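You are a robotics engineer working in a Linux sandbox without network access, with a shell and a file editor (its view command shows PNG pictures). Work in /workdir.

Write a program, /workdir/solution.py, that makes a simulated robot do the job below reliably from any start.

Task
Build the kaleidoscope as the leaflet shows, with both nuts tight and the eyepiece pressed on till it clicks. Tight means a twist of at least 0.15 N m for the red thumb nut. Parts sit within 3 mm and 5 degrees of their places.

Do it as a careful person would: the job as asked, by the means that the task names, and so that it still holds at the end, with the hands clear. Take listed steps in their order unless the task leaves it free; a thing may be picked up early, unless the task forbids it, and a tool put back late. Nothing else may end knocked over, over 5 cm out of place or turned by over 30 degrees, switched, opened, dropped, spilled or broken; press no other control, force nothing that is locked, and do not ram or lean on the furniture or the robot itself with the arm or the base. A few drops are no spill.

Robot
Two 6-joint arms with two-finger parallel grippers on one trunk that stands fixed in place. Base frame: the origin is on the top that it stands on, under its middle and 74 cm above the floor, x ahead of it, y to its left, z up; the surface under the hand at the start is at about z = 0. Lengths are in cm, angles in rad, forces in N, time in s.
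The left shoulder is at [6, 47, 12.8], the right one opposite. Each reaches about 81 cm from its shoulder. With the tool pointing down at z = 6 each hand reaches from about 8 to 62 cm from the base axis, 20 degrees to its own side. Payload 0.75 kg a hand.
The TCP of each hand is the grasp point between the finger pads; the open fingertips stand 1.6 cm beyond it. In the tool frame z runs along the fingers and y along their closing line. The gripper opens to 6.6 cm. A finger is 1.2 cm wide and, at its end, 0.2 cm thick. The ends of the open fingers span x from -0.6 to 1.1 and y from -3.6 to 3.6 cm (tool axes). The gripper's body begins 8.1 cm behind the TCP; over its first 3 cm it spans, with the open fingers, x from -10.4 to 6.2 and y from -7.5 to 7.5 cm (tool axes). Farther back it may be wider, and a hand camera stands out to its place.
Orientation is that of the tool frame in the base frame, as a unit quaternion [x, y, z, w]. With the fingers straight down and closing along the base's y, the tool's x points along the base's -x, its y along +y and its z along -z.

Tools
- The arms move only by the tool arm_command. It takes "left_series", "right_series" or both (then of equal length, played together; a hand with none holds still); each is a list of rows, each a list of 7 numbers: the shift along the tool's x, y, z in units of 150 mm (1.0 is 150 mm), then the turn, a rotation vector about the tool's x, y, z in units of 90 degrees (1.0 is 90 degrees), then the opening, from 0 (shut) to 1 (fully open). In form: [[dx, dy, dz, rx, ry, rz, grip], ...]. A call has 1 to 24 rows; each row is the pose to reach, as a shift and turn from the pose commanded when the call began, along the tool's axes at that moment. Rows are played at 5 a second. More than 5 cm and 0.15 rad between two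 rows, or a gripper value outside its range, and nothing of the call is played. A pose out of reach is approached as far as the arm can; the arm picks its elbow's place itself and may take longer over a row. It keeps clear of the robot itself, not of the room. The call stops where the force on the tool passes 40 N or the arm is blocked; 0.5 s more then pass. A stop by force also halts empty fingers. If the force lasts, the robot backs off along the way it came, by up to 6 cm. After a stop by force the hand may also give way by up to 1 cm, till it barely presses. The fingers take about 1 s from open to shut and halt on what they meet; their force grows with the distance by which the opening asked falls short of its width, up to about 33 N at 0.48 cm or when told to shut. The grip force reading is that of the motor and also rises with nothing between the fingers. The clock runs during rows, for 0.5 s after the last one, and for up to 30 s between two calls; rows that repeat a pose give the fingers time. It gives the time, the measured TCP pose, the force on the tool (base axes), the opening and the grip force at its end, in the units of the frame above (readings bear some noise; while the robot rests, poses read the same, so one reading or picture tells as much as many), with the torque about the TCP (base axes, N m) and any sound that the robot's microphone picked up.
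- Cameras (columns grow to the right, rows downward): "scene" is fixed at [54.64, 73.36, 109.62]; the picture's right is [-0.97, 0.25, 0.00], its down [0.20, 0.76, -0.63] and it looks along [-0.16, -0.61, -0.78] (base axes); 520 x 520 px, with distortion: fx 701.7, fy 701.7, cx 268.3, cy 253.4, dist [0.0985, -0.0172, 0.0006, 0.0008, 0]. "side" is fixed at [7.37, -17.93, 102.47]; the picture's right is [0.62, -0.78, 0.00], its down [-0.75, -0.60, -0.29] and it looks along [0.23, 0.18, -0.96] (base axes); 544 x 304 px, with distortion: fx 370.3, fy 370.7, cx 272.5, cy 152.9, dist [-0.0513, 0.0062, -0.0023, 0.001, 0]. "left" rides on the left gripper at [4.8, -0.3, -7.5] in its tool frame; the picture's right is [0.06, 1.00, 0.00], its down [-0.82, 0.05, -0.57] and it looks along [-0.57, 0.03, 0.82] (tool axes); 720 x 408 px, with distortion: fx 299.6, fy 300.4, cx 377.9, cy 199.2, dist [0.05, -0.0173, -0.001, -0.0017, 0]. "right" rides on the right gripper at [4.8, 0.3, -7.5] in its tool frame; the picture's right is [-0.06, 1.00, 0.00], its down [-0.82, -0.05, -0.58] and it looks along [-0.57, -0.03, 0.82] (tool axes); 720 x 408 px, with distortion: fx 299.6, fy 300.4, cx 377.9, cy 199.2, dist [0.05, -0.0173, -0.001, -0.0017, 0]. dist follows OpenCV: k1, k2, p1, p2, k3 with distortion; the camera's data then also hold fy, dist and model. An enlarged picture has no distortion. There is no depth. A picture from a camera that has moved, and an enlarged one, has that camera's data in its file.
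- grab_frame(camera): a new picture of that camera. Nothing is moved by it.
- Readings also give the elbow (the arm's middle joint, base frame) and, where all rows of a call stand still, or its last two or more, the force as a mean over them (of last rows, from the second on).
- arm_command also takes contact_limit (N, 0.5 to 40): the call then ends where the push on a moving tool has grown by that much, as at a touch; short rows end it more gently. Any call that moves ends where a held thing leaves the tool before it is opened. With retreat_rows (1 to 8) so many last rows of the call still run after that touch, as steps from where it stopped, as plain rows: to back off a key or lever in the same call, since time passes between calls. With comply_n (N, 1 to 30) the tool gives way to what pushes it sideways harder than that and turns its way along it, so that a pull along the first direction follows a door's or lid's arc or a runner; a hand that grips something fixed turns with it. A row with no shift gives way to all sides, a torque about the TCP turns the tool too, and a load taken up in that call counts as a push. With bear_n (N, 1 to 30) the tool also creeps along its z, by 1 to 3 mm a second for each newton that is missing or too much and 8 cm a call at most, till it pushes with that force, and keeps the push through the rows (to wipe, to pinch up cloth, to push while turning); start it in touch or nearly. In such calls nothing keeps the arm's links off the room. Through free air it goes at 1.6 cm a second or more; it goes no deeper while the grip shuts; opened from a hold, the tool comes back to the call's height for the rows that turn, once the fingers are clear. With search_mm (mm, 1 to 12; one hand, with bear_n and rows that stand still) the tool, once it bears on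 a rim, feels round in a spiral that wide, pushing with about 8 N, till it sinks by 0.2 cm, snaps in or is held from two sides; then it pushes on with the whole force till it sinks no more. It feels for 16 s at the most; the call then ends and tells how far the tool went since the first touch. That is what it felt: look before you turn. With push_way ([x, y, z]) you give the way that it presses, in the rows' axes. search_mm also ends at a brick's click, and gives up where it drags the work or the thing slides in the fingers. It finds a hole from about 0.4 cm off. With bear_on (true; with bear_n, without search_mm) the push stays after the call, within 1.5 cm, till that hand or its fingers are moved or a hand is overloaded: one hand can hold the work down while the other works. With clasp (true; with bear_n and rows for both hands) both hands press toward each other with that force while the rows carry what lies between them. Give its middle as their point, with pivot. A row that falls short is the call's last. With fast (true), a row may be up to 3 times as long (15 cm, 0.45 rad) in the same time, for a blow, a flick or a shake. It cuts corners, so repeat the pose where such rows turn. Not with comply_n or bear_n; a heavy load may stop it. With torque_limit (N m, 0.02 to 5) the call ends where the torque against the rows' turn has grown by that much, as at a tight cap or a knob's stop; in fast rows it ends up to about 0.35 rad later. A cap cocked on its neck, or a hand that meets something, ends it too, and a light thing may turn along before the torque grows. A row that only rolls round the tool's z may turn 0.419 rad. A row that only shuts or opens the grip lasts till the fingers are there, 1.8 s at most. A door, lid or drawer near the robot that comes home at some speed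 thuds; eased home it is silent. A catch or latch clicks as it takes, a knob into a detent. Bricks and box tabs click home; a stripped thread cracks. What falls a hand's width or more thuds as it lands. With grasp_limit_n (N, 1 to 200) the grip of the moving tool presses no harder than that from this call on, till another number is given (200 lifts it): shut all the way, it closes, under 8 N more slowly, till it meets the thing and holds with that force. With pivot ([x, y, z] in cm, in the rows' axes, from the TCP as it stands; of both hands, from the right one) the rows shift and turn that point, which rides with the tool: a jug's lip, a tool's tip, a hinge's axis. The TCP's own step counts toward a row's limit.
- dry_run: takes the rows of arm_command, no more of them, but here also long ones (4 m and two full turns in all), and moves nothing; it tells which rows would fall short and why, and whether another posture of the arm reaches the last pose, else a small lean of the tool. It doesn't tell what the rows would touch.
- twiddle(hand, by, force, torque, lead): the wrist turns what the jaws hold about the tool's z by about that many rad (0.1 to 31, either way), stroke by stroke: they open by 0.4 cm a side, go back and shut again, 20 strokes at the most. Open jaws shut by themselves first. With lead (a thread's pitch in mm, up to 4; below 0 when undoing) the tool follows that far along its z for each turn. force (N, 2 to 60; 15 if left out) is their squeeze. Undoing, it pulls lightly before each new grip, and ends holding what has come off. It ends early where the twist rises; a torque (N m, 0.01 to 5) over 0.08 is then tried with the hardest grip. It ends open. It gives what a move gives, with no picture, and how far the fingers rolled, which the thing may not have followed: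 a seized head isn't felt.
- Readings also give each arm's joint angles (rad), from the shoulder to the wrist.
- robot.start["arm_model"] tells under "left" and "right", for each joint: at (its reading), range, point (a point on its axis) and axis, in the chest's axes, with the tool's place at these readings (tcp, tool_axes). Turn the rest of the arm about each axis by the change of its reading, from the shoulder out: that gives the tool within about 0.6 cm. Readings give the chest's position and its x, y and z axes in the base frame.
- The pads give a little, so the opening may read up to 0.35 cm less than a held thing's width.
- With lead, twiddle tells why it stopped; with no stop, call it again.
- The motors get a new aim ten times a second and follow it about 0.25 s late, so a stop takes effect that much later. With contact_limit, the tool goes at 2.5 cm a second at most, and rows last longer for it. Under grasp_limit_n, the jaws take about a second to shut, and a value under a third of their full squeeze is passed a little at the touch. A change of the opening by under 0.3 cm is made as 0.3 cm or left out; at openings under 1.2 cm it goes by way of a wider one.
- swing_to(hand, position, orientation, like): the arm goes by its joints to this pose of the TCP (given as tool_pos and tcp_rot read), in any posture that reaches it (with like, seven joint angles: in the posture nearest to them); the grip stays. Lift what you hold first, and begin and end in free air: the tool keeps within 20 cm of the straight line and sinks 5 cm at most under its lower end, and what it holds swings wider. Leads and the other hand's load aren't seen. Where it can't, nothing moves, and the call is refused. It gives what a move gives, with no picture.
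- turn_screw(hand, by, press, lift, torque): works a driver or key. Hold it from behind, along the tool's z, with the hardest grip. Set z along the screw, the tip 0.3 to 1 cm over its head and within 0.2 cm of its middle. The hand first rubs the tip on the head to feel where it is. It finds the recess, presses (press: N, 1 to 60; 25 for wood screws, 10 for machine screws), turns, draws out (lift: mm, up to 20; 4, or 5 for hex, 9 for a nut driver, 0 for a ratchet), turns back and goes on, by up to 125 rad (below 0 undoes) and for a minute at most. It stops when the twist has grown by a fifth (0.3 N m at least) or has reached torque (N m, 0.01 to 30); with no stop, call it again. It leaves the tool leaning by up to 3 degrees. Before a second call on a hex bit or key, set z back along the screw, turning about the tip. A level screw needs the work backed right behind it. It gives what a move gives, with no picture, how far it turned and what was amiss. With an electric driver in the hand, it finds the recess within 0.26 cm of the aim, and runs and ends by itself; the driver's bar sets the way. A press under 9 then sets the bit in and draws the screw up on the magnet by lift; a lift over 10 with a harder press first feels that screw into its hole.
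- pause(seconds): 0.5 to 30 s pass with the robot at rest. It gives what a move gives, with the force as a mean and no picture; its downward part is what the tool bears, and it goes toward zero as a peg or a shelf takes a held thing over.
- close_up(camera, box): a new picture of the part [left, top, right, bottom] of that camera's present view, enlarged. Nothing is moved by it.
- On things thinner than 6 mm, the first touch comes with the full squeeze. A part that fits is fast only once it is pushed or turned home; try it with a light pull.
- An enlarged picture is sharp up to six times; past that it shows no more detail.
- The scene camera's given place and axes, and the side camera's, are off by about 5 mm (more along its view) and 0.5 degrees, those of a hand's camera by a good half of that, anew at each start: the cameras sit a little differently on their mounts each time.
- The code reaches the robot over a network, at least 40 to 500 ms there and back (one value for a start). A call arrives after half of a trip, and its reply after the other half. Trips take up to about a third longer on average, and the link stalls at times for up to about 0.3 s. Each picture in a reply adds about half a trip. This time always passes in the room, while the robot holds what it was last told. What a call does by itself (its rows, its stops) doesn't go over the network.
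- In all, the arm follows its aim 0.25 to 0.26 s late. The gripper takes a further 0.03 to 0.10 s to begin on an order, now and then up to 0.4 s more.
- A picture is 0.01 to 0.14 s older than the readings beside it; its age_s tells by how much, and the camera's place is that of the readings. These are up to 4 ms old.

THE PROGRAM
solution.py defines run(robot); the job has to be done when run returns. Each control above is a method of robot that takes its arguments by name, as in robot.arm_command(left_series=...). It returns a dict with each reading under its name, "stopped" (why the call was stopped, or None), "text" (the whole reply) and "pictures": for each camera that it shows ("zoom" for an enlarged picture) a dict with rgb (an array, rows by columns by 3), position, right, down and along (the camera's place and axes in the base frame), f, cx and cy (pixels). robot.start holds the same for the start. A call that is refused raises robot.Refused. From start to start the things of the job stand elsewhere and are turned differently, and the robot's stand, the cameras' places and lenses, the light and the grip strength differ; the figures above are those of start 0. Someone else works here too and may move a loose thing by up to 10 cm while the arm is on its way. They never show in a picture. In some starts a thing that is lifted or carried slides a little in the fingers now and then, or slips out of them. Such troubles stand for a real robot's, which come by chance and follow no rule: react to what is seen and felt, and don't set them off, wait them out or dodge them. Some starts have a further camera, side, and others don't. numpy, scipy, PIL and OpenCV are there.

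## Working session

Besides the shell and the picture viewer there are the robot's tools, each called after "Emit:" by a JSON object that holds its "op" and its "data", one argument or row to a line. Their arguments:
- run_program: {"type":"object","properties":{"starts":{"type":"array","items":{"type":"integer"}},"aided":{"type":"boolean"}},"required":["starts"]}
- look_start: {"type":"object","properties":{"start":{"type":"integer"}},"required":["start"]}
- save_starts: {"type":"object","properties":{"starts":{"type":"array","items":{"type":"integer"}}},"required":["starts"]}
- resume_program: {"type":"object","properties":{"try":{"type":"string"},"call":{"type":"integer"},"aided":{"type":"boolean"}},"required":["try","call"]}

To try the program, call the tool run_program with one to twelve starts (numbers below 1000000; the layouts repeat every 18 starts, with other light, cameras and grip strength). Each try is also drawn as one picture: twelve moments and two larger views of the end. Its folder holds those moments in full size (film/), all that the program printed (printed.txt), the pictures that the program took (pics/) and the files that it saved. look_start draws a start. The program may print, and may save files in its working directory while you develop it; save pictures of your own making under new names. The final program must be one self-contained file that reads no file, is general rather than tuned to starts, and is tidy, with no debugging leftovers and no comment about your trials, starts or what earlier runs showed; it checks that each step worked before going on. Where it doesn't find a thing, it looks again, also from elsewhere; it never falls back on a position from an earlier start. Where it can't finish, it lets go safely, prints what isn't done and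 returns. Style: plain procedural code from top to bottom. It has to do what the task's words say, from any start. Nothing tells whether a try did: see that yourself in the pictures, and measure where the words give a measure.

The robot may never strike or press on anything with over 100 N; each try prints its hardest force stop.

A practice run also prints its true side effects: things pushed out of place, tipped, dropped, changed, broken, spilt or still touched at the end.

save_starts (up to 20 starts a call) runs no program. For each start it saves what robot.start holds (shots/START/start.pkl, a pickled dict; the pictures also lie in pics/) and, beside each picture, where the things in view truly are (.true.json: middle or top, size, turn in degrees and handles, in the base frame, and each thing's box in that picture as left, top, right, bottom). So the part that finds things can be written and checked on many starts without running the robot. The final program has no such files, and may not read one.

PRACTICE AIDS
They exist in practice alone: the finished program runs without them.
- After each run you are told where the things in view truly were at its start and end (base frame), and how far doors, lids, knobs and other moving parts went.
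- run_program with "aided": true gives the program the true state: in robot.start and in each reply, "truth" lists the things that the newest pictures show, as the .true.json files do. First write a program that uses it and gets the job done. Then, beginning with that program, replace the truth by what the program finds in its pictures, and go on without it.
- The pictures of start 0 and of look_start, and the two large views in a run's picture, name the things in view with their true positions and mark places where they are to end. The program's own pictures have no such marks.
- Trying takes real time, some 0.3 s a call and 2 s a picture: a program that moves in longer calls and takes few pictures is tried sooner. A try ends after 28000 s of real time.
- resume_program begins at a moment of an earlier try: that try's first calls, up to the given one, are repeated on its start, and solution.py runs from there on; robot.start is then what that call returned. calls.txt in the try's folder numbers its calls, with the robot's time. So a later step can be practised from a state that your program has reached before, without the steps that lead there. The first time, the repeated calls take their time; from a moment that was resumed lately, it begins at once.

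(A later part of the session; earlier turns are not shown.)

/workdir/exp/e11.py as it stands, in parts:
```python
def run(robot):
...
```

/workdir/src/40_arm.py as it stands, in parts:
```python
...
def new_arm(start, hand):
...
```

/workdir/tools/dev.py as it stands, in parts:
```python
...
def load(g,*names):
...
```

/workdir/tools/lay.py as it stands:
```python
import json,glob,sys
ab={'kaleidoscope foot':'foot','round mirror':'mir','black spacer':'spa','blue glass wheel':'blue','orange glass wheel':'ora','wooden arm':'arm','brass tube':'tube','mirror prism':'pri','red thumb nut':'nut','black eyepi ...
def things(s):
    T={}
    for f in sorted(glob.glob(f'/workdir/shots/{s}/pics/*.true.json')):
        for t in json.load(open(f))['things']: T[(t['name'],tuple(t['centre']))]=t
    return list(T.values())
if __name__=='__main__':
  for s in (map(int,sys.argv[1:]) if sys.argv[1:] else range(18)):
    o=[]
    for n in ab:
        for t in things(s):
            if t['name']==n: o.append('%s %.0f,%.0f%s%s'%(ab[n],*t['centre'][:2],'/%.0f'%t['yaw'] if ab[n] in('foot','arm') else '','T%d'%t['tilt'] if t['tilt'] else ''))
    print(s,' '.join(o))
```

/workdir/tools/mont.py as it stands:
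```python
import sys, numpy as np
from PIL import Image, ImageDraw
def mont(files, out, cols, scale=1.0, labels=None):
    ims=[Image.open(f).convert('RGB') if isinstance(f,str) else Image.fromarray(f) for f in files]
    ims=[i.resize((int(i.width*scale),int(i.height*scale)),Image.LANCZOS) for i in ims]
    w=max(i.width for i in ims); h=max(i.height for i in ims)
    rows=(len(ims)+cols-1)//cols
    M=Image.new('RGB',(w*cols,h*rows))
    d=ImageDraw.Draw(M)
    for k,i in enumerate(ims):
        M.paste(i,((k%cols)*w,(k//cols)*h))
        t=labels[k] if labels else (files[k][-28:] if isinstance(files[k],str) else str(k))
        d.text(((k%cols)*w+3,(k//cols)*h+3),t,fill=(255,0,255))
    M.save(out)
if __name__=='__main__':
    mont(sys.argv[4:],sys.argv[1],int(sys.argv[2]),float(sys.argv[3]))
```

```bash
cd /workdir; cat py; ./py -c "
from dev import *
import glob
fs=sorted(glob.glob('/workdir/runs/015_start29/p*.jpg'))
mont(fs[13:29],'/tmp/m.png',4,0.5)
"; ls -la /tmp/m.png; cut -c1-260 runs/015_start65/printed.txt | sed -n 8,30p
```

```text
#!/bin/bash
cd /workdir; OMP_NUM_THREADS=1 OPENBLAS_NUM_THREADS=1 PYTHONPATH=/workdir/tools:$PYTHONPATH exec python3 "$@"
-rw-r--r-- 1 agent agent 1602771 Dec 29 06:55 /tmp/m.png
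  arm refine [ 0.86 35.86] [-0.17 -0.06 -0.01]
  arm shut err mm [0.7 0.8 1. ] deg [ 0.   0.  -0.1] F [-0.1, -0.1, 0.8] T [-0.01, 0.02, 0.01] gap 5.11 grip 30.7 stop None
  arm in hand [ 0.89 37.05] [-0.2  0.1 -0.1] [-0.08 -0.06 -0.12] sd [0.004 0.002 0.001 0.007 0.004 0.009]
   truth arm ([41.2, -12.2, 5.6], -89.0, 0, [4.9, 6.3]) mine [ 41.09 -12.32   5.64] lean 0.4 foot ([29.9, 0.5, 6.8], -89.0)
  arm in hand [ 0.74 37.28] [-0.   0.9 -0.3] [ 0.07 -0.03 -0.11] sd [0.004 0.002 0.001 0.008 0.005 0.01 ]
  foot look [ 0.84 24.72] [ 0.01 -0.2  -0.08] [ 0.06 -0.02  0.03] sd [0.072 0.008 0.022]
  hover err mm [-0.5  0.4 -0.5] deg [-0.2  0.4 -0.3] 0 err mm [-0.5  0.4 -0.5] deg [-0.2  0.4 -0.3] [ 0.04  0.01  0.09 -0.05  0.02  0.12] F [4.2, 7.2, 0.0] T [-0.14, 0.03, 0.01] 
  lower 0.7 err mm [ 1.2 -0.1  4.7] deg [ 0.  -0.1  0. ] F [2.7, 6.5, 3.7] T [-0.26, 0.07, -0.03] gap 5.11 grip 31.1 stop None []
   truth arm ([30.0, -2.7, 11.9], -89.0, 1, [11.1, 12.8]) mine [30.05 -2.74 12.11] lean 0.1 foot ([29.9, 0.5, 6.8], -89.0)
  opened err mm [-0.  -0.1 -1.4] deg [-0. -0. -0.]
  retreat err mm [ 0.7  1.  -0.9] deg [ 0.2 -0.2  0.1]
  resync err mm [ 0.4  0.4 -1.5] deg [ 0.  -0.   0.1]
   truth arm ([30.0, -2.7, 10.9], -87.0, 0, [10.2, 11.6]) mine [30.05 -2.74 12.11] lean 0.1 foot ([29.9, 0.5, 6.8], -89.0)
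  post nut refine [ 0.61 13.38] [ 0.1   0.13 -0.03]
  post nut shut err mm [ 0.1 -0.6  0.9] deg [-0.  -0.1  0.2] F [-0.7, 3.6, -0.1] T [0.02, -0.03, -0.05] gap 2.3 grip 30.9 stop None
  post nut in hand [ 0.74 13.44] [0.5 0.3 0. ] [-0.01 -0.01 -0.18] sd [0.008 0.008 0.052 0.014 0.014 0.021]
   truth post nut ([16.8, 17.5, 5.8], 168.0, 1, [4.9, 6.7]) mine [16.91 17.66  5.88] lean 0.9 foot ([29.9, 0.5, 6.8], -89.0)
  post nut in hand [ 0.75 13.39] [-0.1 -0.1 -0. ] [ 0.01  0.   -0.02] sd [0.008 0.008 0.052 0.014 0.014 0.021]
  foot look [0.9  9.58] [ 0.01  0.01 -0.02] [-0.12  0.02 -0.  ] sd [0.058 0.042 0.099]
  hover err mm [ -8.1  18.8 -11.1] deg [ 0.   0.1 -0.2] 0 err mm [ -8.1  18.8 -11.1] deg [ 0.   0.1 -0.2] [ 0.03 -0.28  0.26  0.06  0.03  0.03] F [-2.7, 5.7, -0.9] T [-0.12, -0.03, -0.
  lower 0.7 err mm [-7.5 16.7 -7.8] deg [ 0.1 -0.  -0.3] F [-1.1, 1.6, -0.2] T [-0.09, -0.03, 0.03] gap 2.3 grip 31.1 stop None []
  lower 0.4 err mm [-7.2 15.8 -5.1] deg [ 0.1 -0.2 -0.1] F [-0.9, 1.9, 1.9] T [-0.11, -0.03, 0.0] gap 2.3 grip 31.3 stop None []
   truth post nut ([29.5, -5.0, 12.5], -179.0, 0, [11.6, 13.4]) mine [29.29 -4.74 12.44] lean 0.4 foot ([29.9, 0.5, 6.8], -89.0)
```

View /tmp/m.png

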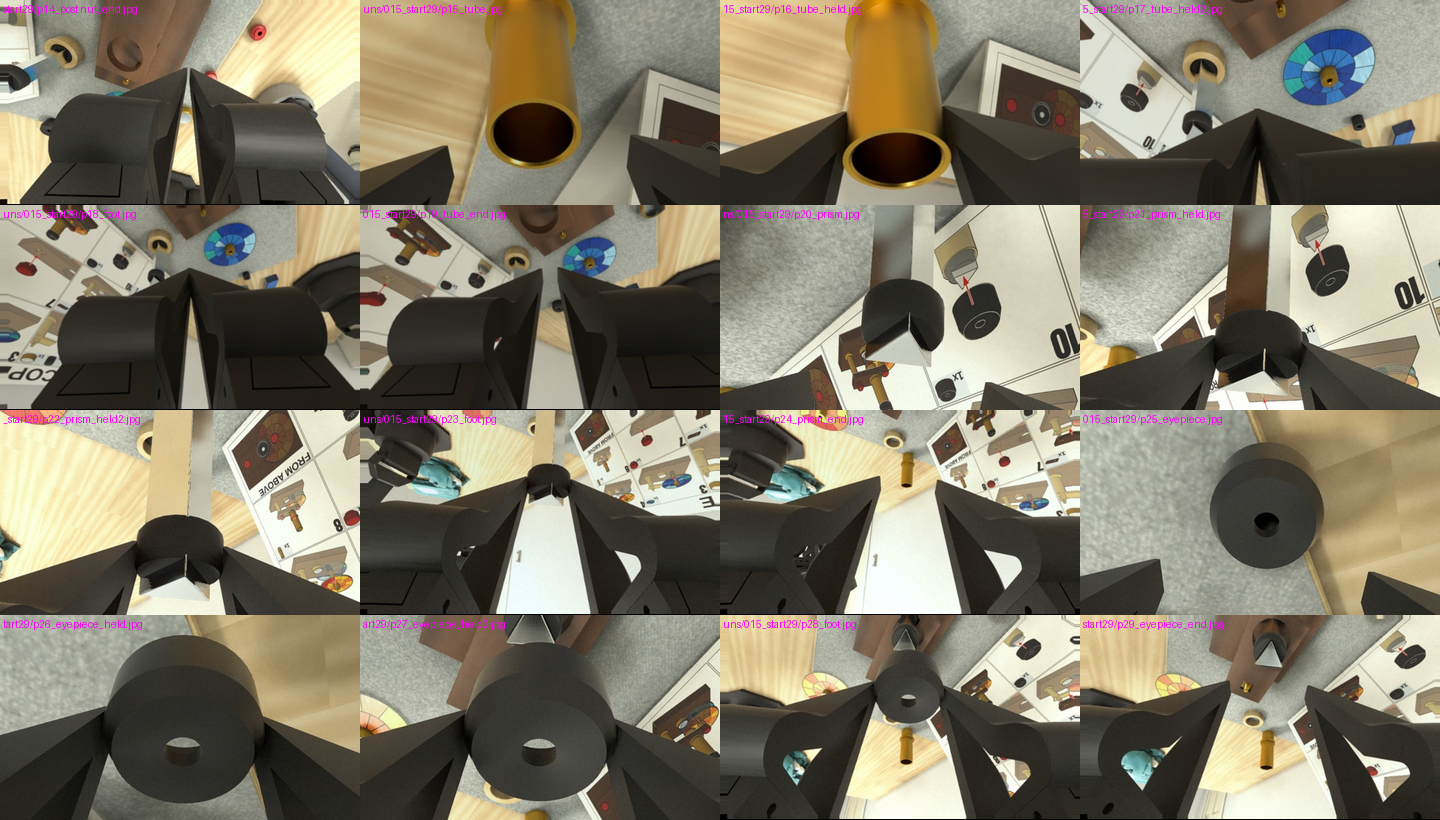

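```bash
cd /workdir; cut -c1-260 runs/015_start65/printed.txt | sed -n 31,100p | grep -v "opened\|retreat\|resync"
```

```text
  twiddle {'by': 10, 'lead': 2.0, 'force': 30, 'torque': 0.25} 167.7 [29.16 -5.03 13.75] 3.14 F [0.2, -2.0, 1.5] T [-0.1, 0.01, -0.02] gap 2.81 grip 31.5 stop the grip s ['fingers rolled: 3.072', 'strokes: 3', 'stopped: the grip shut on nothing']
   truth post nut ([30.0, -4.6, 12.5], 15.0, 0, [11.6, 13.4]) mine [29.11 -4.76 12.56] lean 0.2 foot ([29.8, 0.7, 6.8], -89.0)
   truth post nut ([29.5, -4.0, 12.5], 13.0, 0, [11.6, 13.4]) mine [29.2  -4.74 12.56] lean 0.2 foot ([29.5, 1.3, 6.8], -91.0)
  tube refine [ 0.86 33.6 ] [-0.32 -0.2   0.09]
  tube shut err mm [ 0.2  0.2 -0.1] deg [-0.1 -0.   0.3] F [-1.8, 0.1, 0.1] T [0.08, -0.08, -0.01] gap 3.47 grip 30.3 stop None
  tube in hand [ 0.84 36.36] [-0.2 -0.2  0.4] [-0.    0.08  0.03] sd [0.001 0.002 0.042 0.014 0.009 0.005]
   truth tube ([45.7, -28.6, 10.1], -17.0, 1, [4.7, 15.5]) mine [ 45.35 -28.79  10.19] lean 0.4 foot ([29.5, 1.3, 6.8], -91.0)
  tube in hand [ 0.84 36.16] [ 0. -0.  0.] [ 0.01 -0.   -0.02] sd [0.001 0.002 0.042 0.014 0.01  0.005]
  foot look [0. 0.] [0. 0. 0.] [0. 0. 0.] sd [0.4 0.4 0.1]
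  hover err mm [-2.1 -1.3 -2. ] deg [0.  0.3 0.3] 5 err mm [-0.7  0.  -0.3] deg [ 0.1 -0.1 -0.2] [-0.05 -0.37  0.69  0.08 -0.52 -0.18] F [-1.6, -2.3, -3.2] T [0.09, -0.04, -0.
  lower 2.85 err mm [0.1 0.3 2.6] deg [ 0.1 -0.5  0.1] F [-0.5, 0.2, 5.1] T [-0.14, 0.02, 0.02] gap 3.43 grip 31.7 stop None []
  search 8 4 moved [-0.02 -0.27 -0.19] [ 1.6 -0.2  1. ] dt 17.4 F [1.0, 4.9, 6.9] T [0.29, -0.11, 0.01] gap 3.43 grip 30.8 stop None ["right joints allow a turn about the tool's z of: [2.967, -2.967]", 'the right tool went since the first touch: [-0.01, -0.33,
  seat err mm [-0.2 -2.5 29.2] deg [-0.9 -2.  -0.3]
   truth tube ([29.8, 0.0, 17.0], 19.0, 1, [11.5, 22.4]) mine [29.89  0.21 16.78] lean 1.9 foot ([29.5, 1.3, 6.8], -91.0)
   truth tube ([17.9, 9.2, 3.7], 120.0, 75, [-0.1, 7.4]) mine [29.89  0.21 16.78] lean 1.9 foot ([29.5, 1.3, 6.8], -91.0)
  prism refine [ 0.79 23.98] [0.05 0.04 0.08]
  prism shut err mm [0.4 0.5 0.4] deg [-0.1  0.1  0. ] F [3.3, -2.3, 0.3] T [0.0, 0.06, 0.0] gap 2.77 grip 31.1 stop None
  prism in hand [ 0.77 26.04] [ 0.9 -0.9 -0.6] [-0.09 -0.14  0.  ] sd [0.004 0.003 0.003 0.031 0.038 0.011]
   truth prism ([41.3, 9.0, 10.8], -89.0, 1, [4.9, 16.8]) mine [41.31  9.01 10.77] lean 0.9 foot ([29.5, 1.3, 6.8], -91.0)
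  prism in hand [ 0.71 25.87] [-0.2  0.  -0.5] [ 0.01 -0.03 -0.01] sd [0.004 0.003 0.004 0.031 0.04  0.012]
  foot look [0. 0.] [0. 0. 0.] [0. 0. 0.] sd [0.4 0.4 0.1]
  hover err mm [ 0.7  0.1 -1.3] deg [-0.2 -0.  -0.1] 1 err mm [-0.6 -0.3 -1.2] deg [ 0.  -0.1  0.3] [-0.01  0.21  0.12 -0.19 -0.5   0.18] F [-0.5, 0.7, -2.0] T [-0.08, -0.11, -0.
  lower 10.15 err mm [-0.3  0.1  0.8] deg [-0.1 -0.1  0. ] F [3.5, -6.1, 2.5] T [0.13, 0.01, 0.01] gap 2.77 grip 30.8 stop None []
  search 5 4 moved [ 0.08  0.59 -7.71] [-0.4  0.2  1.3] dt 12.7 F [2.4, -3.0, 0.3] T [0.05, 0.08, 0.02] gap 2.77 grip 31.3 stop None ["left joints allow a turn about the tool's z of: [2.967, -2.967]"]
  seat err mm [ 0.5  6.  25.2] deg [-0.7 -0.3 -1.1]
   truth prism ([30.1, 0.7, 17.1], -99.0, 0, [11.2, 23.0]) mine [29.95  0.85 17.06] lean 0.6 foot ([29.5, 1.3, 6.8], -91.0)
   truth prism ([31.5, 3.3, 8.6], -126.0, 39, [2.8, 14.4]) mine [29.95  0.85 17.06] lean 0.6 foot ([29.5, 1.3, 6.8], -91.0)
  eyepiece refine [ 0.8  23.72] [0.23 0.05 0.19]
  eyepiece shut err mm [-0.  -0.4  0.3] deg [ 0.2 -0.1  0. ] F [-3.4, 1.0, 0.3] T [0.05, 0.0, -0.01] gap 4.21 grip 30.6 stop None
  eyepiece in hand [ 0.79 24.03] [ 0.2 -0.1 -0.1] [-0.01 -0.04  0.05] sd [0.003 0.003 0.049 0.009 0.005 0.009]
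   truth eyepiece ([42.8, 30.2, 5.8], -21.0, 0, [4.6, 7.0]) mine [43.09 30.19  5.9 ] lean 0.3 foot ([29.5, 1.3, 6.8], -91.0)
  eyepiece in hand [ 0.8  24.06] [ 0.  0. -0.] [ 0. -0. -0.] sd [0.003 0.003 0.049 0.009 0.006 0.009]
  foot look [0.36 9.81] [ 0.   -0.02 -0.2 ] [0.21 0.02 0.03] sd [0.093 0.064 0.09 ]
  hover err mm [ 1.4 -2.8  0.3] deg [-0.1 -0.  -0.2] 3 err mm [ 0.2  0.4 -1. ] deg [-0.1  0.1 -0.2] [ 0.04  0.1  -0.01 -0.14  0.01  0.05] F [-0.7, 2.9, -2.7] T [0.06, 0.06, -0.05
  lower 1.5 err mm [ 1.  -0.6 -1.5] deg [-0.5 -0.  -0.1] F [4.0, -7.8, 1.6] T [0.08, 0.1, 0.01] gap 4.21 grip 30.6 stop None []
  lower 1.0 err mm [ 1.  -1.   0.5] deg [-0.3 -0.2 -0.1] F [3.6, -6.7, 2.2] T [0.12, -0.06, 0.05] gap 4.21 grip 31.1 stop None []
  lower 0.5 err mm [ 0.8 -0.4  0.5] deg [-0.3 -0.1 -0. ] F [3.9, -8.4, 2.4] T [0.16, 0.04, 0.01] gap 4.21 grip 31.2 stop None []
  lower 0 err mm [ 1.  -0.9  1. ] deg [-0.3 -0.1 -0.1] F [3.8, -7.6, 1.3] T [0.07, 0.01, -0.01] gap 4.21 grip 30.7 stop None []
   truth eyepiece ([30.1, 0.1, 19.7], -60.0, 0, [18.5, 20.9]) mine [29.99  0.22 19.69] lean 0.4 foot ([29.5, 1.3, 6.8], -91.0)
  search 25 3 moved [ 0.81  0.73 -6.44] [-1.5 -1.1  2.1] dt 328.2 F [1.1, 2.5, 4.7] T [0.01, -0.01, 0.06] gap 4.17 grip 31.1 stop None ["left joints allow a turn about the tool's z of: [2.967, -2.967]", 'the left tool went since the first touch: [0.36, 0.36, -
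   truth eyepiece ([30.9, 0.9, 13.3], -57.0, 4, [11.9, 14.6]) mine [30.83  0.9  13.26] lean 2.2 foot ([29.5, 1.3, 6.8], -91.0)
   truth eyepiece ([30.0, 7.9, 4.8], -55.0, 180, [3.6, 5.9]) mine [30.83  0.9  13.26] lean 2.2 foot ([29.5, 1.3, 6.8], -91.0)
```

```bash
cd /workdir; cut -c1-400 runs/015_start47/printed.txt | grep -A30 "axle nut refine" | grep -v "opened\|retreat\|resync"; echo; cut -c1-250 runs/015_start11/printed.txt | grep -A14 "blue wheel refine" ; cut -c1-300 runs/015_start11/printed.txt | grep -A22 "axle nut refine" | tail -17
```

```text
  axle nut refine [ 0.75 13.5 ] [-0.13  0.03  0.02]
  axle nut shut err mm [ 0.8 -0.7 -0.1] deg [-0.2 -0.2 -0.1] F [0.1, 0.9, 0.9] T [0.08, 0.1, -0.02] gap 2.3 grip 27.9 stop None
  axle nut in hand [ 0.73 13.22] [-0.1  0.5  0. ] [-0.04  0.07 -0.06] sd [0.008 0.008 0.052 0.011 0.018 0.022]
   truth axle nut ([17.2, 1.4, 5.8], -165.0, 0, [4.9, 6.7]) mine [17.07  1.45  5.85] lean 0.6 foot ([29.9, 0.4, 6.8], -88.0)
  axle nut in hand [ 0.72 13.2 ] [-0.1  0.2 -0. ] [-0.    0.    0.01] sd [0.008 0.008 0.052 0.011 0.018 0.021]
  foot look [ 0.78 22.18] [-0.06 -0.12  0.2 ] [ 0.11 -0.05 -0.01] sd [0.018 0.01  0.033]
  hover err mm [ 1.5 -0.2  0.4] deg [-0.2 -0.2 -0.1] 5 err mm [ 0.7 -0.1  0.4] deg [-0.  -0.1 -0.1] [-0.02  0.02 -0.15  0.01  0.15 -0.04] F [2.2, -4.7, 0.9] T [0.16, -0.04, 0.02]
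  lower 0.7 err mm [ 0.3 -0.1 -0.1] deg [ 0.  -0.3  0.1] F [1.3, -2.1, 9.4] T [0.2, 0.09, 0.01] gap 2.3 grip 28.5 stop None []
  lower 0.4 err mm [ 0.3 -0.1  2.9] deg [-0.  -0.4  0.2] F [0.5, -0.2, 12.7] T [0.21, 0.11, 0.02] gap 2.3 grip 28.3 stop None []
   truth axle nut ([29.8, 4.4, 11.0], -146.0, 0, [10.1, 11.8]) mine [29.7   4.46 10.99] lean 0.5 foot ([29.9, 0.4, 6.8], -88.0)
  search 5 3 moved [ 0.01  0.14 -0.05] [-0.5  0.1 -0.5] dt 253.4 F [-2.8, -0.8, 5.4] T [-0.17, -0.03, -0.03] gap 2.3 grip 28.1 stop Non ["left joints allow a turn about the tool's z of: [2.967, -2.967]", 'the left tool went since the first touch: [-0.01, 0.14, -0.03]']
   truth axle nut ([29.8, 4.5, 11.0], -146.0, 0, [10.1, 11.8]) mine [29.71  4.59 10.94] lean 1.0 foot ([29.9, 0.5, 6.8], -88.0)
  twiddle {'by': 10, 'lead': 1.0, 'force': 20, 'torque': 0.25} 311.1 [29.67  4.44 12.19] -1.54 F [2.3, -4.9, 1.6] T [0.12, 0.05, 0.07] gap 5.63 grip 0.1 stop None ['fingers rolled: 10.001', 'strokes: 6']
   truth axle nut ([29.8, 4.5, 10.8], 5.0, 0, [9.9, 11.7]) mine [29.73  4.64 10.95] lean 0.5 foot ([29.9, 0.5, 6.8], -88.0)
  twiddle {'by': 10, 'lead': 1.0, 'force': 20, 'torque': 0.25} 362.5 [29.67  4.43 11.52] 2.76 F [-1.5, 2.2, 0.1] T [-0.03, 0.02, 0.01] gap 3.71 grip 0.0 stop None ['fingers rolled: 10.001', 'strokes: 6']
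   truth axle nut ([29.7, 4.6, 10.6], 152.0, 0, [9.7, 11.5]) mine [29.75  4.58 10.28] lean 0.4 foot ([29.9, 0.6, 6.8], -87.0)
  twiddle {'by': 10, 'lead': 1.0, 'force': 20, 'torque': 0.25} 426.9 [29.61  4.57 12.02] 2.55 F [-3.0, 4.7, -1.3] T [-0.13, 0.0, 0.03] gap 3.62 grip 0.0 stop None ['fingers rolled: 9.617', 'strokes: 7']
   truth axle nut ([29.7, 4.7, 10.5], -38.0, 0, [9.6, 11.4]) mine [29.68  4.74 10.78] lean 0.9 foot ([29.9, 0.7, 6.8], -87.0)
  twiddle {'by': 10, 'lead': 1.0, 'force': 20, 'torque': 0.25} 482.7 [29.5   4.58 11.99] 3.01 F [0.1, -0.3, -0.4] T [0.1, 0.06, 0.02] gap 3.66 grip 0.1 stop the twist at ['fingers rolled: 7.662', 'strokes: 6', 'stopped: the twist at the wrist rose to the torque asked for']
   truth axle nut ([29.6, 4.8, 10.4], -144.0, 0, [9.5, 11.2]) mine [29.59  4.76 10.75] lean 1.4 foot ([29.8, 0.8, 6.8], -87.0)
   truth axle nut ([29.6, 4.8, 10.4], -144.0, 0, [9.5, 11.2]) mine [29.57  4.87 10.76] lean 1.4 foot ([29.8, 0.8, 6.8], -87.0)

  blue wheel refine [ 0.84 18.04] [-0.16  0.02 -0.02]
  blue wheel shut err mm [-0.1  0.8 -0.3] deg [-0.   0.1  0.2] F [1.8, -1.7, 0.4] T [-0.08, -0.01, 0.01] gap 1.88 grip 33.1 stop None
  blue wheel in hand [0.36 9.01] [ 0.4 -0.1 -0.1] [ 0.02 -0.05 -0.06] sd [0.004 0.003 0.052 0.009 0.01  0.012]
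   truth blue wheel ([29.1, 18.3, 2.0], 82.0, 0, [1.0, 3.0]) mine [29.01 18.17  5.88] lean 1.0 foot ([29.9, 0.5, 6.8], -88.0)
  blue wheel in hand [0.25 8.83] [ 0.2 -3.1  0. ] [-0.08  0.   -0.1 ] sd [0.005 0.005 0.052 0.011 0.011 0.012]
  foot look [0.66 3.61] [-0.01 -0.02  0.18] [ 0.25 -0.02  0.02] sd [0.164 0.123 0.097]
  hover err mm [0.5 0.3 6.2] deg [-0.2 -0.7 -0.3] 5 err mm [-0.1 -0.5  2.3] deg [ 0.1 -0.2  0. ] [ 0.01 -0.3  -0.47  0.13  0.31  0.02] F [-0.2, 1.7, 0.8] T [0.05, -0.04, 0.02]
  lower 4.590000000000001 err mm [ 0.4 -1.1  2.3] deg [ 0.2 -0.5  0. ] F [0.3, -0.7, 1.8] T [0.1, 0.03, 0.02] gap 0.0 grip 26.4 stop None []
  search 8 4 moved [ 0.1  -0.04 -0.54] [-0.1 -0.6  1.2] dt 17.6 F [0.6, 1.1, 12.8] T [0.18, 0.17, -0.01] gap 0.0 grip 25.5 stop None ["left joints allow a turn about the tool's z of: [3.142, -2.967]", 'the left tool went since the first touch: [0.09,
  seat err mm [ 1.4 -1.5 42.8] deg [-0.2 -0.9 -1.2]
   truth blue wheel ([29.1, 18.3, 2.0], 82.0, 0, [1.0, 3.0]) mine [29.91  4.36 10.7 ] lean 1.0 foot ([29.9, 0.5, 6.8], -88.0)
  opened err mm [ 3.8  2.2 -0.1] deg [-0.5 -0.1 -0.4]
  retreat err mm [ -4.1  -2.1 -16.9] deg [-0.3  1.7  1. ]
  resync err mm [ -1.2  -0.8 -12.1] deg [-0.2  1.4  0.3]
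   truth blue wheel ([29.1, 18.3, 2.0], 82.0, 0, [1.0, 3.0]) mine [29.91  4.36 10.7 ] lean 1.0 foot ([29.9, 0.5, 6.8], -88.0)
  hover err mm [ 1.3  0.9 -0.2] deg [-0.1  0.1 -0.1] 5 err mm [0.8 0.3 0.1] deg [-0.1 -0.1 -0.4] [ 0.03 -0.04  0.19  0.11 -0.14  0.05] F [1.0, 1.0, -0.2] T [0.09, 0.05, -0.01]
  lower 0.7 err mm [-0.  -0.6  0.3] deg [ 0.2 -0.2  0.1] F [1.2, -1.9, 2.3] T [0.14, -0.04, -0.01] gap 2.3 grip 32.9 stop None []
  lower 0.4 err mm [-0.  -0.2  2.1] deg [ 0.  -0.1  0.1] F [-0.9, 1.2, 8.8] T [-0.01, 0.2, -0.01] gap 2.28 grip 33.1 stop None []
   truth axle nut ([29.9, 4.3, 11.0], -144.0, 0, [10.1, 11.8]) mine [29.78  4.36 10.96] lean 0.2 foot ([30.0, 0.3, 6.8], -89.0)
  twiddle {'by': 10, 'lead': 1.0, 'force': 20, 'torque': 0.25} 300.5 [29.83  4.23 11.86] 2.69 F [1.0, -1.7, 0.8] T [-0.01, -0.05, 0.02] gap 5.62 grip 0.0 stop None ['fingers rolled: 6.877', 'strokes: 7']
   truth axle nut ([29.9, 4.4, 10.8], -175.0, 0, [10.0, 11.7]) mine [29.81  4.48 10.6 ] lean 0.5 foot ([30.0, 0.4, 6.8], -89.0)
  twiddle {'by': 10, 'lead': 1.0, 'force': 20, 'torque': 0.25} 363.4 [29.86  4.31 11.37] -2.16 F [-2.2, 3.7, -0.5] T [0.05, -0.01, 0.02] gap 3.64 grip 0.1 stop None ['fingers rolled: 10.001', 'strokes: 7']
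   truth axle nut ([29.9, 4.4, 10.7], -22.0, 0, [9.8, 11.6]) mine [29.83  4.64 10.11] lean 0.5 foot ([30.0, 0.4, 6.8], -88.0)
  twiddle {'by': 10, 'lead': 1.0, 'force': 20, 'torque': 0.25} 441.0 [29.82  4.56 10.22] 2.8 F [0.7, -1.6, -1.3] T [-0.1, -0.09, 0.01] gap 6.6 grip 0.0 stop None ['fingers rolled: 10.001', 'strokes: 5']
   truth axle nut ([29.8, 4.5, 10.5], 128.0, 0, [9.6, 11.4]) mine [29.81  4.82  8.96] lean 0.5 foot ([29.9, 0.5, 6.8], -88.0)
  twiddle {'by': 10, 'lead': 1.0, 'force': 20, 'torque': 0.25} 528.0 [29.88  4.27  8.29] -2.14 F [-0.2, 0.5, 1.6] T [-0.04, -0.05, 0.02] gap 6.6 grip 0.1 stop None ['fingers rolled: 10.001', 'strokes: 5']
   truth axle nut ([29.8, 4.5, 10.4], -72.0, 0, [9.5, 11.3]) mine [29.85  4.61  7.03] lean 1.4 foot ([29.9, 0.5, 6.8], -88.0)
  twiddle {'by': 10, 'lead': 1.0, 'force': 20, 'torque': 0.25} 584.3 [29.67  4.19  8.19] -2.83 F [0.9, -1.2, 0.2] T [0.11, 0.04, 0.0] gap 6.56 grip 0.1 stop None ['fingers rolled: 10.001', 'strokes: 5']
   truth axle nut ([29.8, 4.5, 10.4], -110.0, 0, [9.5, 11.3]) mine [29.68  4.51  6.93] lean 1.5 foot ([29.9, 0.5, 6.8], -88.0)
  opened err mm [-0.5  0.9 -0.2] deg [-0.3  0.1 -0.1]
  retreat err mm [-0.2  0.9 -4.5] deg [ 0.5 -0.   0.3]
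  resync err mm [-0.1  0.8 -3.7] deg [ 0.4  0.  -0. ]
```

```bash
cd /workdir; ./py tools/lay.py | cut -c1-420
```

```text
0 foot 34,-7/-75 mir 28,19 spa 29,28 blue 39,16 ora 22,-28 arm 47,-16/-91 tube 54,-29 pri 48,5 nut 22,26T90 nut 41,-22 eye 48,15 board 48,-3
1 foot 36,-4/-90 mir 22,-5T28 spa 29,23 blue 38,15 ora 30,-23 arm 34,-33/4 tube 47,-24 pri 48,4 nut 20,-13T90 nut 21,17T90 eye 48,16 board 48,-4
2 foot 36,-4/-91 mir 21,14T22 spa 30,16 blue 42,15 ora 26,-30 arm 47,-17/-91 tube 38,-25 pri 47,4 nut 29,10 nut 20,9T90 eye 23,23 board 47,-4
3 foot 36,-10/-90 mir 24,19 spa 25,14 blue 39,9 ora 30,-29 arm 47,-18/92 tube 36,-39 pri 48,-2 nut 27,8 nut 44,-34 eye 32,19 board 48,-10
4 foot 36,1/-90 mir 28,16 spa 25,29 blue 38,20 ora 30,-26 arm 47,-12/-90 tube 47,-2 pri 48,9 nut 20,-1T90 nut 21,16T90 eye 56,30 board 48,1
5 foot 31,1/-90 mir 28,29 spa 16,12 blue 39,25 ora 18,-20 arm 42,-12/-90 tube 32,-41T93 pri 42,9 nut 41,1 nut 18,4 eye 22,22 board 42,1
6 foot 30,-4/-90 mir 36,25 spa 18,16 blue 32,15 ora 21,-26 arm 41,-17/-90 tube 46,-34 pri 41,4 nut 32,-29 nut 33,-17 eye 47,23 board 41,-4
7 foot 30,-6/116 mir 49,9 spa 47,21 blue 37,13 ora 31,-30 arm 47,-17/-90 tube 50,-46T93 pri 47,4 nut 37,24 nut 25,11 eye 27,25 board 47,-4
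8 foot 36,-9/-90 mir 28,-23 spa 30,22 blue 38,10 ora 30,-39 arm 47,-22/-90 tube 44,-51T93 pri 48,-1 nut 40,21 nut 39,-26 eye 48,16 board 48,-9
9 foot 31,1/-90 mir 19,12 spa 15,28T90 blue 34,20 ora 23,-27 arm 42,-12/-90 tube 35,-21 pri 42,9 nut 16,2T90 nut 16,-3T27 eye 41,30 board 42,1
10 foot 28,-1/-87 mir 38,2 spa 40,13 blue 30,18 ora 17,-26 arm 40,-13/-87 tube 44,-26 pri 39,8 nut 41,18 nut 32,-28 eye 43,28 board 40,-0
11 foot 30,0/-88 mir 17,12 spa 28,29 blue 29,18 ora 21,-25 arm 41,-12/-88 tube 46,-29 pri 41,9 nut 17,1 nut 17,18 eye 43,30 board 41,1
12 foot 30,-1/-89 mir 41,-1 spa 47,29 blue 32,18 ora 16,-24T9 arm 41,-14/-89 tube 44,-27 pri 42,7 nut 42,25 nut 43,14 eye 23,25 board 42,-1
13 foot 31,1/-90 mir 43,-0 spa 18,14 blue 34,20 ora 25,-18 arm 42,-12/-90 tube 24,-40T93 pri 42,9 nut 20,-7 nut 15,8T90 eye 43,30 board 42,1
14 foot 36,-5/-89 mir 24,8 spa 28,24 blue 44,13 ora 24,-24 arm 47,-18/-89 tube 53,-33 pri 47,3 nut 25,-10 nut 39,-24 eye 44,25 board 47,-5
15 foot 30,0/-92 mir 42,-0 spa 18,11 blue 29,19 ora 20,-27 arm 31,-17/-98 tube 34,-41T93 pri 42,8 nut 17,-12 nut 43,-25 eye 35,29 board 42,0
16 foot 31,-4/-90 mir 17,18T32 spa 44,14 blue 34,15 ora 22,-29 arm 42,-17/-90 tube 42,-32 pri 42,4 nut 16,-14T21 nut 31,-19 eye 48,24 board 42,-4
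17 foot 31,1/-90 mir 16,3T24 spa 26,32 blue 34,20 ora 21,-17 arm 42,-12/-90 tube 33,-28 pri 42,9 nut 33,-18 nut 18,11 eye 49,30 board 42,1
```

```bash
cd /workdir; sed -n 20,156p src/30_vision.py; ./py -c "
from dev import *
load(globals(),'00','10','20','25','30','40')
s=pickle.load(open('shots/0/start.pkl','rb'))
a=new_arm(s,'left'); print(a.limits,a.lengths,a.shoulder)
print([ (t['name'],t['centre'],t.get('size'),t['foot_top_z']) for t in json.load(open(glob.glob('shots/0/pics/*scene.true.json')[0]))] if 0 else '')
import subprocess; print(subprocess.run('ls shots/0 shots/0/pics',shell=True,capture_output=True,text=True).stdout)
mont([pickle.load(open(f'shots/{k}/start.pkl','rb'))['pictures']['scene']['rgb'] for k in (0,3,5,7,8,13,14,16)],'/tmp/m.png',4,0.85)
"
```

```text
def edge_samples(view, name, poses, shapes, pitch):
    """The edge points of a body that this view shows, about pitch pixels apart."""
    camera = poses[view.holder] @ view.mount
    to_camera = inv(camera) @ poses[name]
    eye = inv(to_camera)[:3, 3]
    rows = np.vstack([shapes[name].edges, cone_outlines(shapes[name], eye)])
    points = apply(to_camera, rows[:, :3])
    pixels = project(view, points)
    along = (project(view, points + rows[:, 3:6] @ to_camera[:3, :3].T * 0.01) - pixels) / 0.01
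    stretch = np.linalg.norm(along, axis=1)
    to_eye = unit(eye - rows[:, :3])
    facing_a, facing_b = (rows[:, 6:9] * to_eye).sum(1), (rows[:, 9:12] * to_eye).sum(1)
    keep = (points[:, 2] > 1) & (np.maximum(facing_a, facing_b) > 0)
    keep &= (pixels > 4).all(1) & (pixels < [view.width - 5, view.height - 5]).all(1)
    keep &= np.arange(len(rows)) * 0.6180339887 % 1 < stretch * rows[:, 12] / pitch
    if keep.any():
        bodies = [(shapes[other], poses[other]) for other in poses if other in shapes]
        keep[keep] = ~hidden(apply(poses[name], rows[keep, :3]), camera[:3, 3], bodies)
    rows, points, pixels, along = rows[keep], points[keep], pixels[keep], unit(along[keep])
    normal = np.stack([along[:, 1], -along[:, 0]], 1)
    outward = project(view, points + (rows[:, 6:9] + rows[:, 9:12]) @ to_camera[:3, :3].T * 0.01) - pixels
    normal *= np.where((outward * normal).sum(1) < 0, -1, 1)[:, None]
    return SimpleNamespace(view=view, name=name, points=rows[:, :3], pixels=pixels, normal=normal, scale=view.f / points[:, 2],
                           outline=np.minimum(facing_a, facing_b)[keep] < 0, stuff=rows[:, 13].astype(int),
                           length=np.maximum(rows[:, 12], pitch / np.maximum(stretch[keep], 1)))


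def find_edges(samples, slack):
    """Notes the strongest picture edges across each sample: their offsets in pixels and their merits."""
    reach = int(np.clip(2.5 * slack * np.median(samples.scale), 5, 45))
    steps = np.arange(-reach - 3, reach + 4)
    along = samples.normal[:, ::-1] * [1, -1]
    grid = (samples.pixels[:, None, None] + steps[None, :, None, None] * samples.normal[:, None, None]
            + np.array([-3, -1.5, 0, 1.5, 3])[None, None, :, None] * along[:, None, None]).astype(np.float32)
    colours = cv2.remap(samples.view.image, grid.reshape(len(grid), -1, 2), None, cv2.INTER_LINEAR, borderMode=cv2.BORDER_REPLICATE)
    colours = colours.reshape(len(grid), len(steps), -1, 3).mean(2)
    slope = np.linalg.norm(colours[:, 3:-1] - colours[:, 1:-3], axis=2)
    before, here, after = slope[:, :-2], slope[:, 1:-1], slope[:, 2:]
    inside, outside = colours[:, :-6], colours[:, 6:]
    contrast = here / ((inside + outside).mean(2) / 2 + 40)
    merit = np.where((here >= before) & (here > after), contrast ** 2 / (contrast ** 2 + 0.17 ** 2), 0)
    merit *= 0.3 + 0.7 * likeness(inside, samples.stuff[:, None])
    offset = steps[3:-3] + 0.5 * (before - after) / np.minimum(before - 2 * here + after, -1e-6)
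    best = np.argsort(-merit, axis=1)[:, :6]
    samples.offsets, samples.merits = np.take_along_axis(offset, best, 1), np.take_along_axis(merit, best, 1)


def edge_residuals(samples, poses, slack):
    """How far each sample has to move, its weight, and its slopes by the body's and the holder's pose."""
    view = samples.view
    to_holder = inv(poses[view.holder]) @ poses[samples.name]
    in_holder = apply(to_holder, samples.points)
    points = apply(inv(view.mount), in_holder)
    gaps = samples.offsets - ((project(view, points) - samples.pixels) * samples.normal).sum(1)[:, None]
    spread = np.maximum(slack * samples.scale, 0.8)
    shares = samples.merits * np.exp(-0.5 * (gaps / spread[:, None]) ** 2)
    total = shares.sum(1) + 1e-12
    residual = (shares * gaps).sum(1) / total
    samples.support = total / (total + 0.08)
    noise = 0.6 ** 2 + (0.012 * samples.scale) ** 2 + (shares * (gaps - residual[:, None]) ** 2).sum(1) / total
    weight = samples.support * np.minimum(samples.length / 0.5, 1) / noise
    depth = points[:, 2:]
    push = np.hstack([samples.normal, -(samples.normal * points[:, :2] / depth).sum(1, keepdims=True)]) * view.f / depth
    push = push @ view.mount[:3, :3].T
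    by_holder = -np.hstack([np.cross(in_holder, push), push])
    push = push @ to_holder[:3, :3]
    return residual, weight, np.hstack([np.cross(samples.points, push), push]), by_holder


def tie(name, anchor, relative, turn_by, shift_by):
    """Expects a body at this pose in the frame of anchor (None: the base), within these spreads in its own axes."""
    spreads = np.concatenate([np.broadcast_to(turn_by, 3), np.broadcast_to(shift_by, 3)])
    return SimpleNamespace(name=name, anchor=anchor, relative=relative, weight=np.diag(spreads ** -2.0))


def adjust(poses, shapes, sightings, ties, slack=0.25):
    """Moves the tied bodies till their edges meet those of the (view, name) sightings."""
    poses = dict(poses)
    names = list(dict.fromkeys(t.name for t in ties))
    slots = {name: slice(6 * k, 6 * k + 6) for k, name in enumerate(names)}
    count = 6 * len(names)
    while True:
        groups = [edge_samples(view, name, poses, shapes, 7) for view, name in sightings]
        groups = [g for g in groups if len(g.points)]
        for group in groups:
            find_edges(group, slack)
        for narrowing in (1, 1, 0.8, 0.65, 0.5):
            normal, right = np.eye(count) * 1e-6, np.zeros(count)
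            for group in groups:
                residual, weight, by_body, by_holder = edge_residuals(group, poses, slack * narrowing)
                slopes = np.zeros((len(residual), count))
                for name, slope in ((group.name, by_body), (group.view.holder, by_holder)):
                    if name in slots:
                        slopes[:, slots[name]] += slope
                weight = weight * min(1, (0.1 / slack) ** 2)
                normal += slopes.T @ (slopes * weight[:, None])
                right += slopes.T @ (residual * weight)
            for t in ties:
                anchor = np.eye(4) if t.anchor is None else poses[t.anchor]
                slopes = np.zeros((6, count))
                slopes[:, slots[t.name]] = np.eye(6)
                if t.anchor in slots:
                    slopes[:, slots[t.anchor]] = -adjoint(inv(poses[t.name]) @ anchor)
                normal += slopes.T @ t.weight @ slopes
                right -= slopes.T @ t.weight @ pose_error(inv(anchor @ t.relative) @ poses[t.name])
            step = np.linalg.solve(normal, right)
            for name in names:
                poses[name] = poses[name] @ small_pose(step[slots[name]])
        if slack < 0.04:
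            return SimpleNamespace(poses=poses, groups=groups, slots=slots, covariance=np.linalg.inv(normal))
        slack /= 2.2


def match(fit, name):
    """The share of a body's visible edge that the pictures confirm, and the length of that edge."""
    groups = [g for g in fit.groups if g.name == name]
    if not groups:
        return 0.0, 0.0
    length = np.concatenate([g.length * np.where(g.outline, 1, 0.4) for g in groups])
    support = np.concatenate([g.support for g in groups])
    return float(length @ support / length.sum()), float(length.sum())


def best_shift(view, name, poses, shapes, radius):
    """Slides a body's edges over the picture, up to radius (cm); gives the best shift in space and its score."""
    camera = poses[view.holder] @ view.mount
    samples = edge_samples(view, name, poses, shapes, 5)
    if len(samples.points) < 8:
        return np.zeros(3), 0.0
    scale = np.median(samples.scale)
    extent = size(np.ptp(samples.pixels, axis=0))
    step = int(np.clip(max(extent / 90, radius * scale / 45), 1, 6) + 0.5)
    reach = int(radius * scale / step) + 1
    image = cv2.resize(view.image, None, fx=1 / step, fy=1 / step, interpolation=cv2.INTER_AREA)
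    image = cv2.copyMakeBorder(image, *[reach + 3] * 4, cv2.BORDER_REPLICATE)
[[-3.054  3.054]
 [-1.619  1.418]
 [-0.161  2.911]
 [-3.054  3.055]
 [-1.833  2.199]
 [-3.055  3.053]] [30.583 30.001 19.972] [ 6.01 47.01 12.8 ]

shots/0:
pics
start.pkl

shots/0/pics:
000_left.json
000_left.png
000_left.true.json
000_right.json
000_right.png
000_right.true.json
000_scene.json
000_scene.png
000_scene.true.json
000_side.json
000_side.png
000_side.true.json
```

View /tmp/m.png

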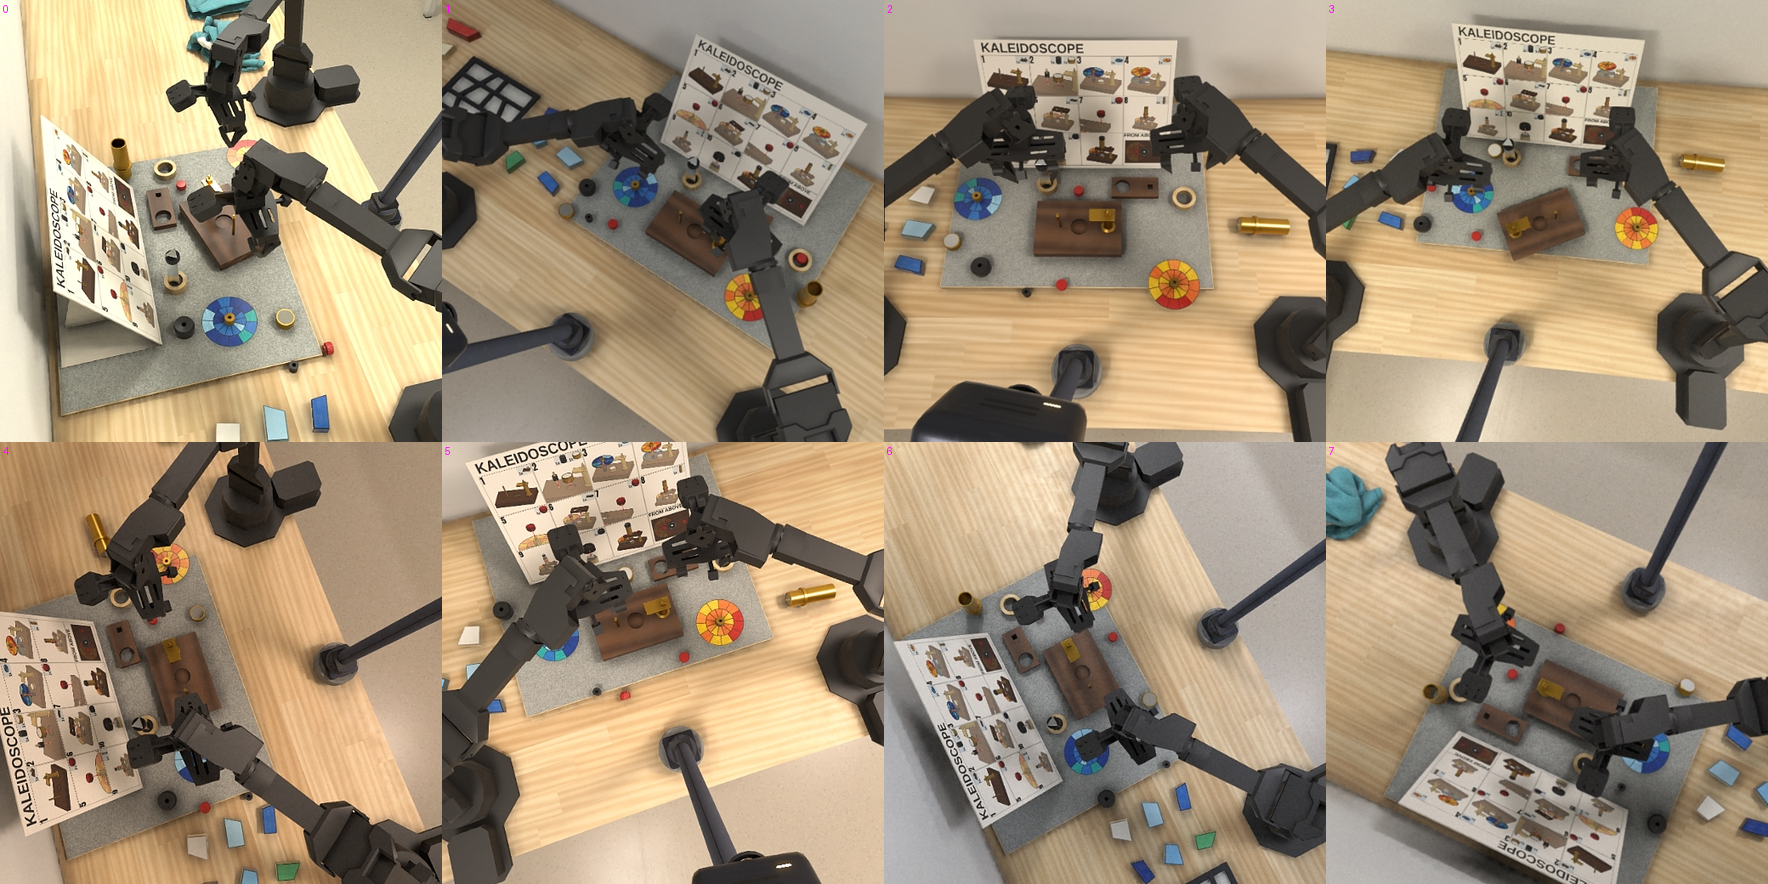

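```bash
cd /workdir; cat tools/lay.py; ./py -c "
import json
for t in json.load(open('shots/0/pics/000_scene.true.json')): print(t) if isinstance(t,dict) else print(t)
" | cut -c1-260 | head -30
```

```text
import json,glob,sys
ab={'kaleidoscope foot':'foot','round mirror':'mir','black spacer':'spa','blue glass wheel':'blue','orange glass wheel':'ora','wooden arm':'arm','brass tube':'tube','mirror prism':'pri','red thumb nut':'nut','black eyepiece':'eye','kaleidoscope board':'board'}
def things(s):
    T={}
    for f in sorted(glob.glob(f'/workdir/shots/{s}/pics/*.true.json')):
        for t in json.load(open(f))['things']: T[(t['name'],tuple(t['centre']))]=t
    return list(T.values())
if __name__=='__main__':
  for s in (map(int,sys.argv[1:]) if sys.argv[1:] else range(18)):
    o=[]
    for n in ab:
        for t in things(s):
            if t['name']==n: o.append('%s %.0f,%.0f%s%s'%(ab[n],*t['centre'][:2],'/%.0f'%t['yaw'] if ab[n] in('foot','arm') else '','T%d'%t['tilt'] if t['tilt'] else ''))
    print(s,' '.join(o))
time_s
things
```

```bash
cd /workdir; ./py -c "
from lay import things
for t in things(0): print({k:v for k,v in t.items() if k!='box'})
print()
import collections
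D=collections.defaultdict(list)
for s in range(18):
    for t in things(s): D[t['name']].append((s,t))
for n,L in D.items():
    if n in ('kaleidoscope foot','round mirror','black spacer','blue glass wheel','orange glass wheel','wooden arm','brass tube','mirror prism','red thumb nut','black eyepiece'): continue
    import numpy as np
    c=np.array([t['centre'] for s,t in L]); z=np.array([t['foot_top_z'] for s,t in L]); y=np.array([t['yaw'] for s,t in L])
    print(n,len(L),c.min(0),c.max(0),z.min(0),z.max(0),y.min(),y.max(),L[0][1].get('size'))
" | cut -c1-230
```

```text
{'name': 'kaleidoscope foot', 'centre': [34.0, -7.3, 6.8], 'size': [19.6, 13.0, 11.5], 'yaw': -75.0, 'tilt': 0, 'foot_top_z': [1.0, 12.5]}
{'name': 'round mirror', 'centre': [27.9, 18.6, 2.0], 'size': [3.8, 3.8, 1.9], 'yaw': 133.0, 'tilt': 0, 'foot_top_z': [1.0, 2.9]}
{'name': 'black spacer', 'centre': [29.2, 28.2, 0.9], 'size': [1.8, 1.8, 1.8], 'yaw': -79.0, 'tilt': 0, 'foot_top_z': [0.0, 1.8]}
{'name': 'blue glass wheel', 'centre': [38.8, 16.0, 2.0], 'size': [11.4, 11.4, 2.0], 'yaw': -91.0, 'tilt': 0, 'foot_top_z': [1.0, 3.0]}
{'name': 'orange glass wheel', 'centre': [22.5, -27.9, 2.0], 'size': [11.4, 11.4, 2.0], 'yaw': -57.0, 'tilt': 0, 'foot_top_z': [1.0, 3.0]}
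{'name': 'wooden arm', 'centre': [46.9, -16.1, 1.7], 'size': [11.2, 5.2, 1.4], 'yaw': -91.0, 'tilt': 0, 'foot_top_z': [1.0, 2.4]}
{'name': 'brass tube', 'centre': [53.7, -29.3, 6.4], 'size': [4.4, 4.4, 10.8], 'yaw': -91.0, 'tilt': 0, 'foot_top_z': [1.0, 11.8]}
{'name': 'mirror prism', 'centre': [47.6, 4.9, 6.9], 'size': [2.9, 2.9, 11.8], 'yaw': -91.0, 'tilt': 0, 'foot_top_z': [1.0, 12.8]}
{'name': 'red thumb nut', 'centre': [21.6, 26.3, 1.2], 'size': [2.4, 2.4, 1.8], 'yaw': 90.0, 'tilt': 90, 'foot_top_z': [-0.5, 2.9]}
{'name': 'red thumb nut', 'centre': [41.0, -21.6, 1.9], 'size': [2.4, 2.4, 1.8], 'yaw': -37.0, 'tilt': 0, 'foot_top_z': [1.0, 2.8]}
{'name': 'black eyepiece', 'centre': [47.9, 15.4, 2.2], 'size': [4.3, 4.3, 2.3], 'yaw': 178.0, 'tilt': 0, 'foot_top_z': [1.0, 3.3]}
{'name': 'kaleidoscope board', 'centre': [47.5, -3.1, 1.6], 'size': [60.0, 50.0, 3.2], 'yaw': -91.0, 'tilt': 0, 'foot_top_z': [0.0, 3.2]}
{'name': 'blue glass block', 'centre': [35.8, 37.7, 1.1], 'size': [6.4, 3.9, 2.2], 'yaw': -100.0, 'tilt': 0, 'foot_top_z': [0.0, 2.2]}
{'name': 'blue glass block', 'centre': [27.5, 37.8, 1.1], 'size': [6.2, 2.9, 2.2], 'yaw': 75.0, 'tilt': 0, 'foot_top_z': [0.0, 2.2]}
{'name': 'kaleidoscope leaflet', 'centre': [62.2, -3.3, 14.3], 'size': [42.0, 19.3, 26.5], 'yaw': -91.0, 'tilt': 0, 'foot_top_z': [1.0, 27.5]}
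{'name': 'white glass block', 'centre': [44.8, 38.3, 1.1], 'size': [5.2, 4.5, 2.2], 'yaw': -105.0, 'tilt': 0, 'foot_top_z': [0.0, 2.2]}

kaleidoscope board 18 [39.5 -9.7  1.6] [47.5  1.   1.6] [0.  3.2] [0.  3.2] -92.0 -87.0 [60.0, 50.0, 3.2]
blue glass block 36 [22.5 27.7  1.1] [35.8 37.8  1.1] [0.  2.2] [0.  2.2] -100.0 75.0 [6.4, 3.9, 2.2]
kaleidoscope leaflet 18 [54.2 -9.8 14.3] [62.2  1.2 14.3] [ 1.  27.5] [ 1.  27.5] -92.0 -87.0 [42.0, 19.3, 26.5]
white glass block 18 [39.8 28.3  1.1] [44.8 38.3  1.1] [0.  2.2] [0.  2.2] -105.0 -105.0 [5.2, 4.5, 2.2]
```

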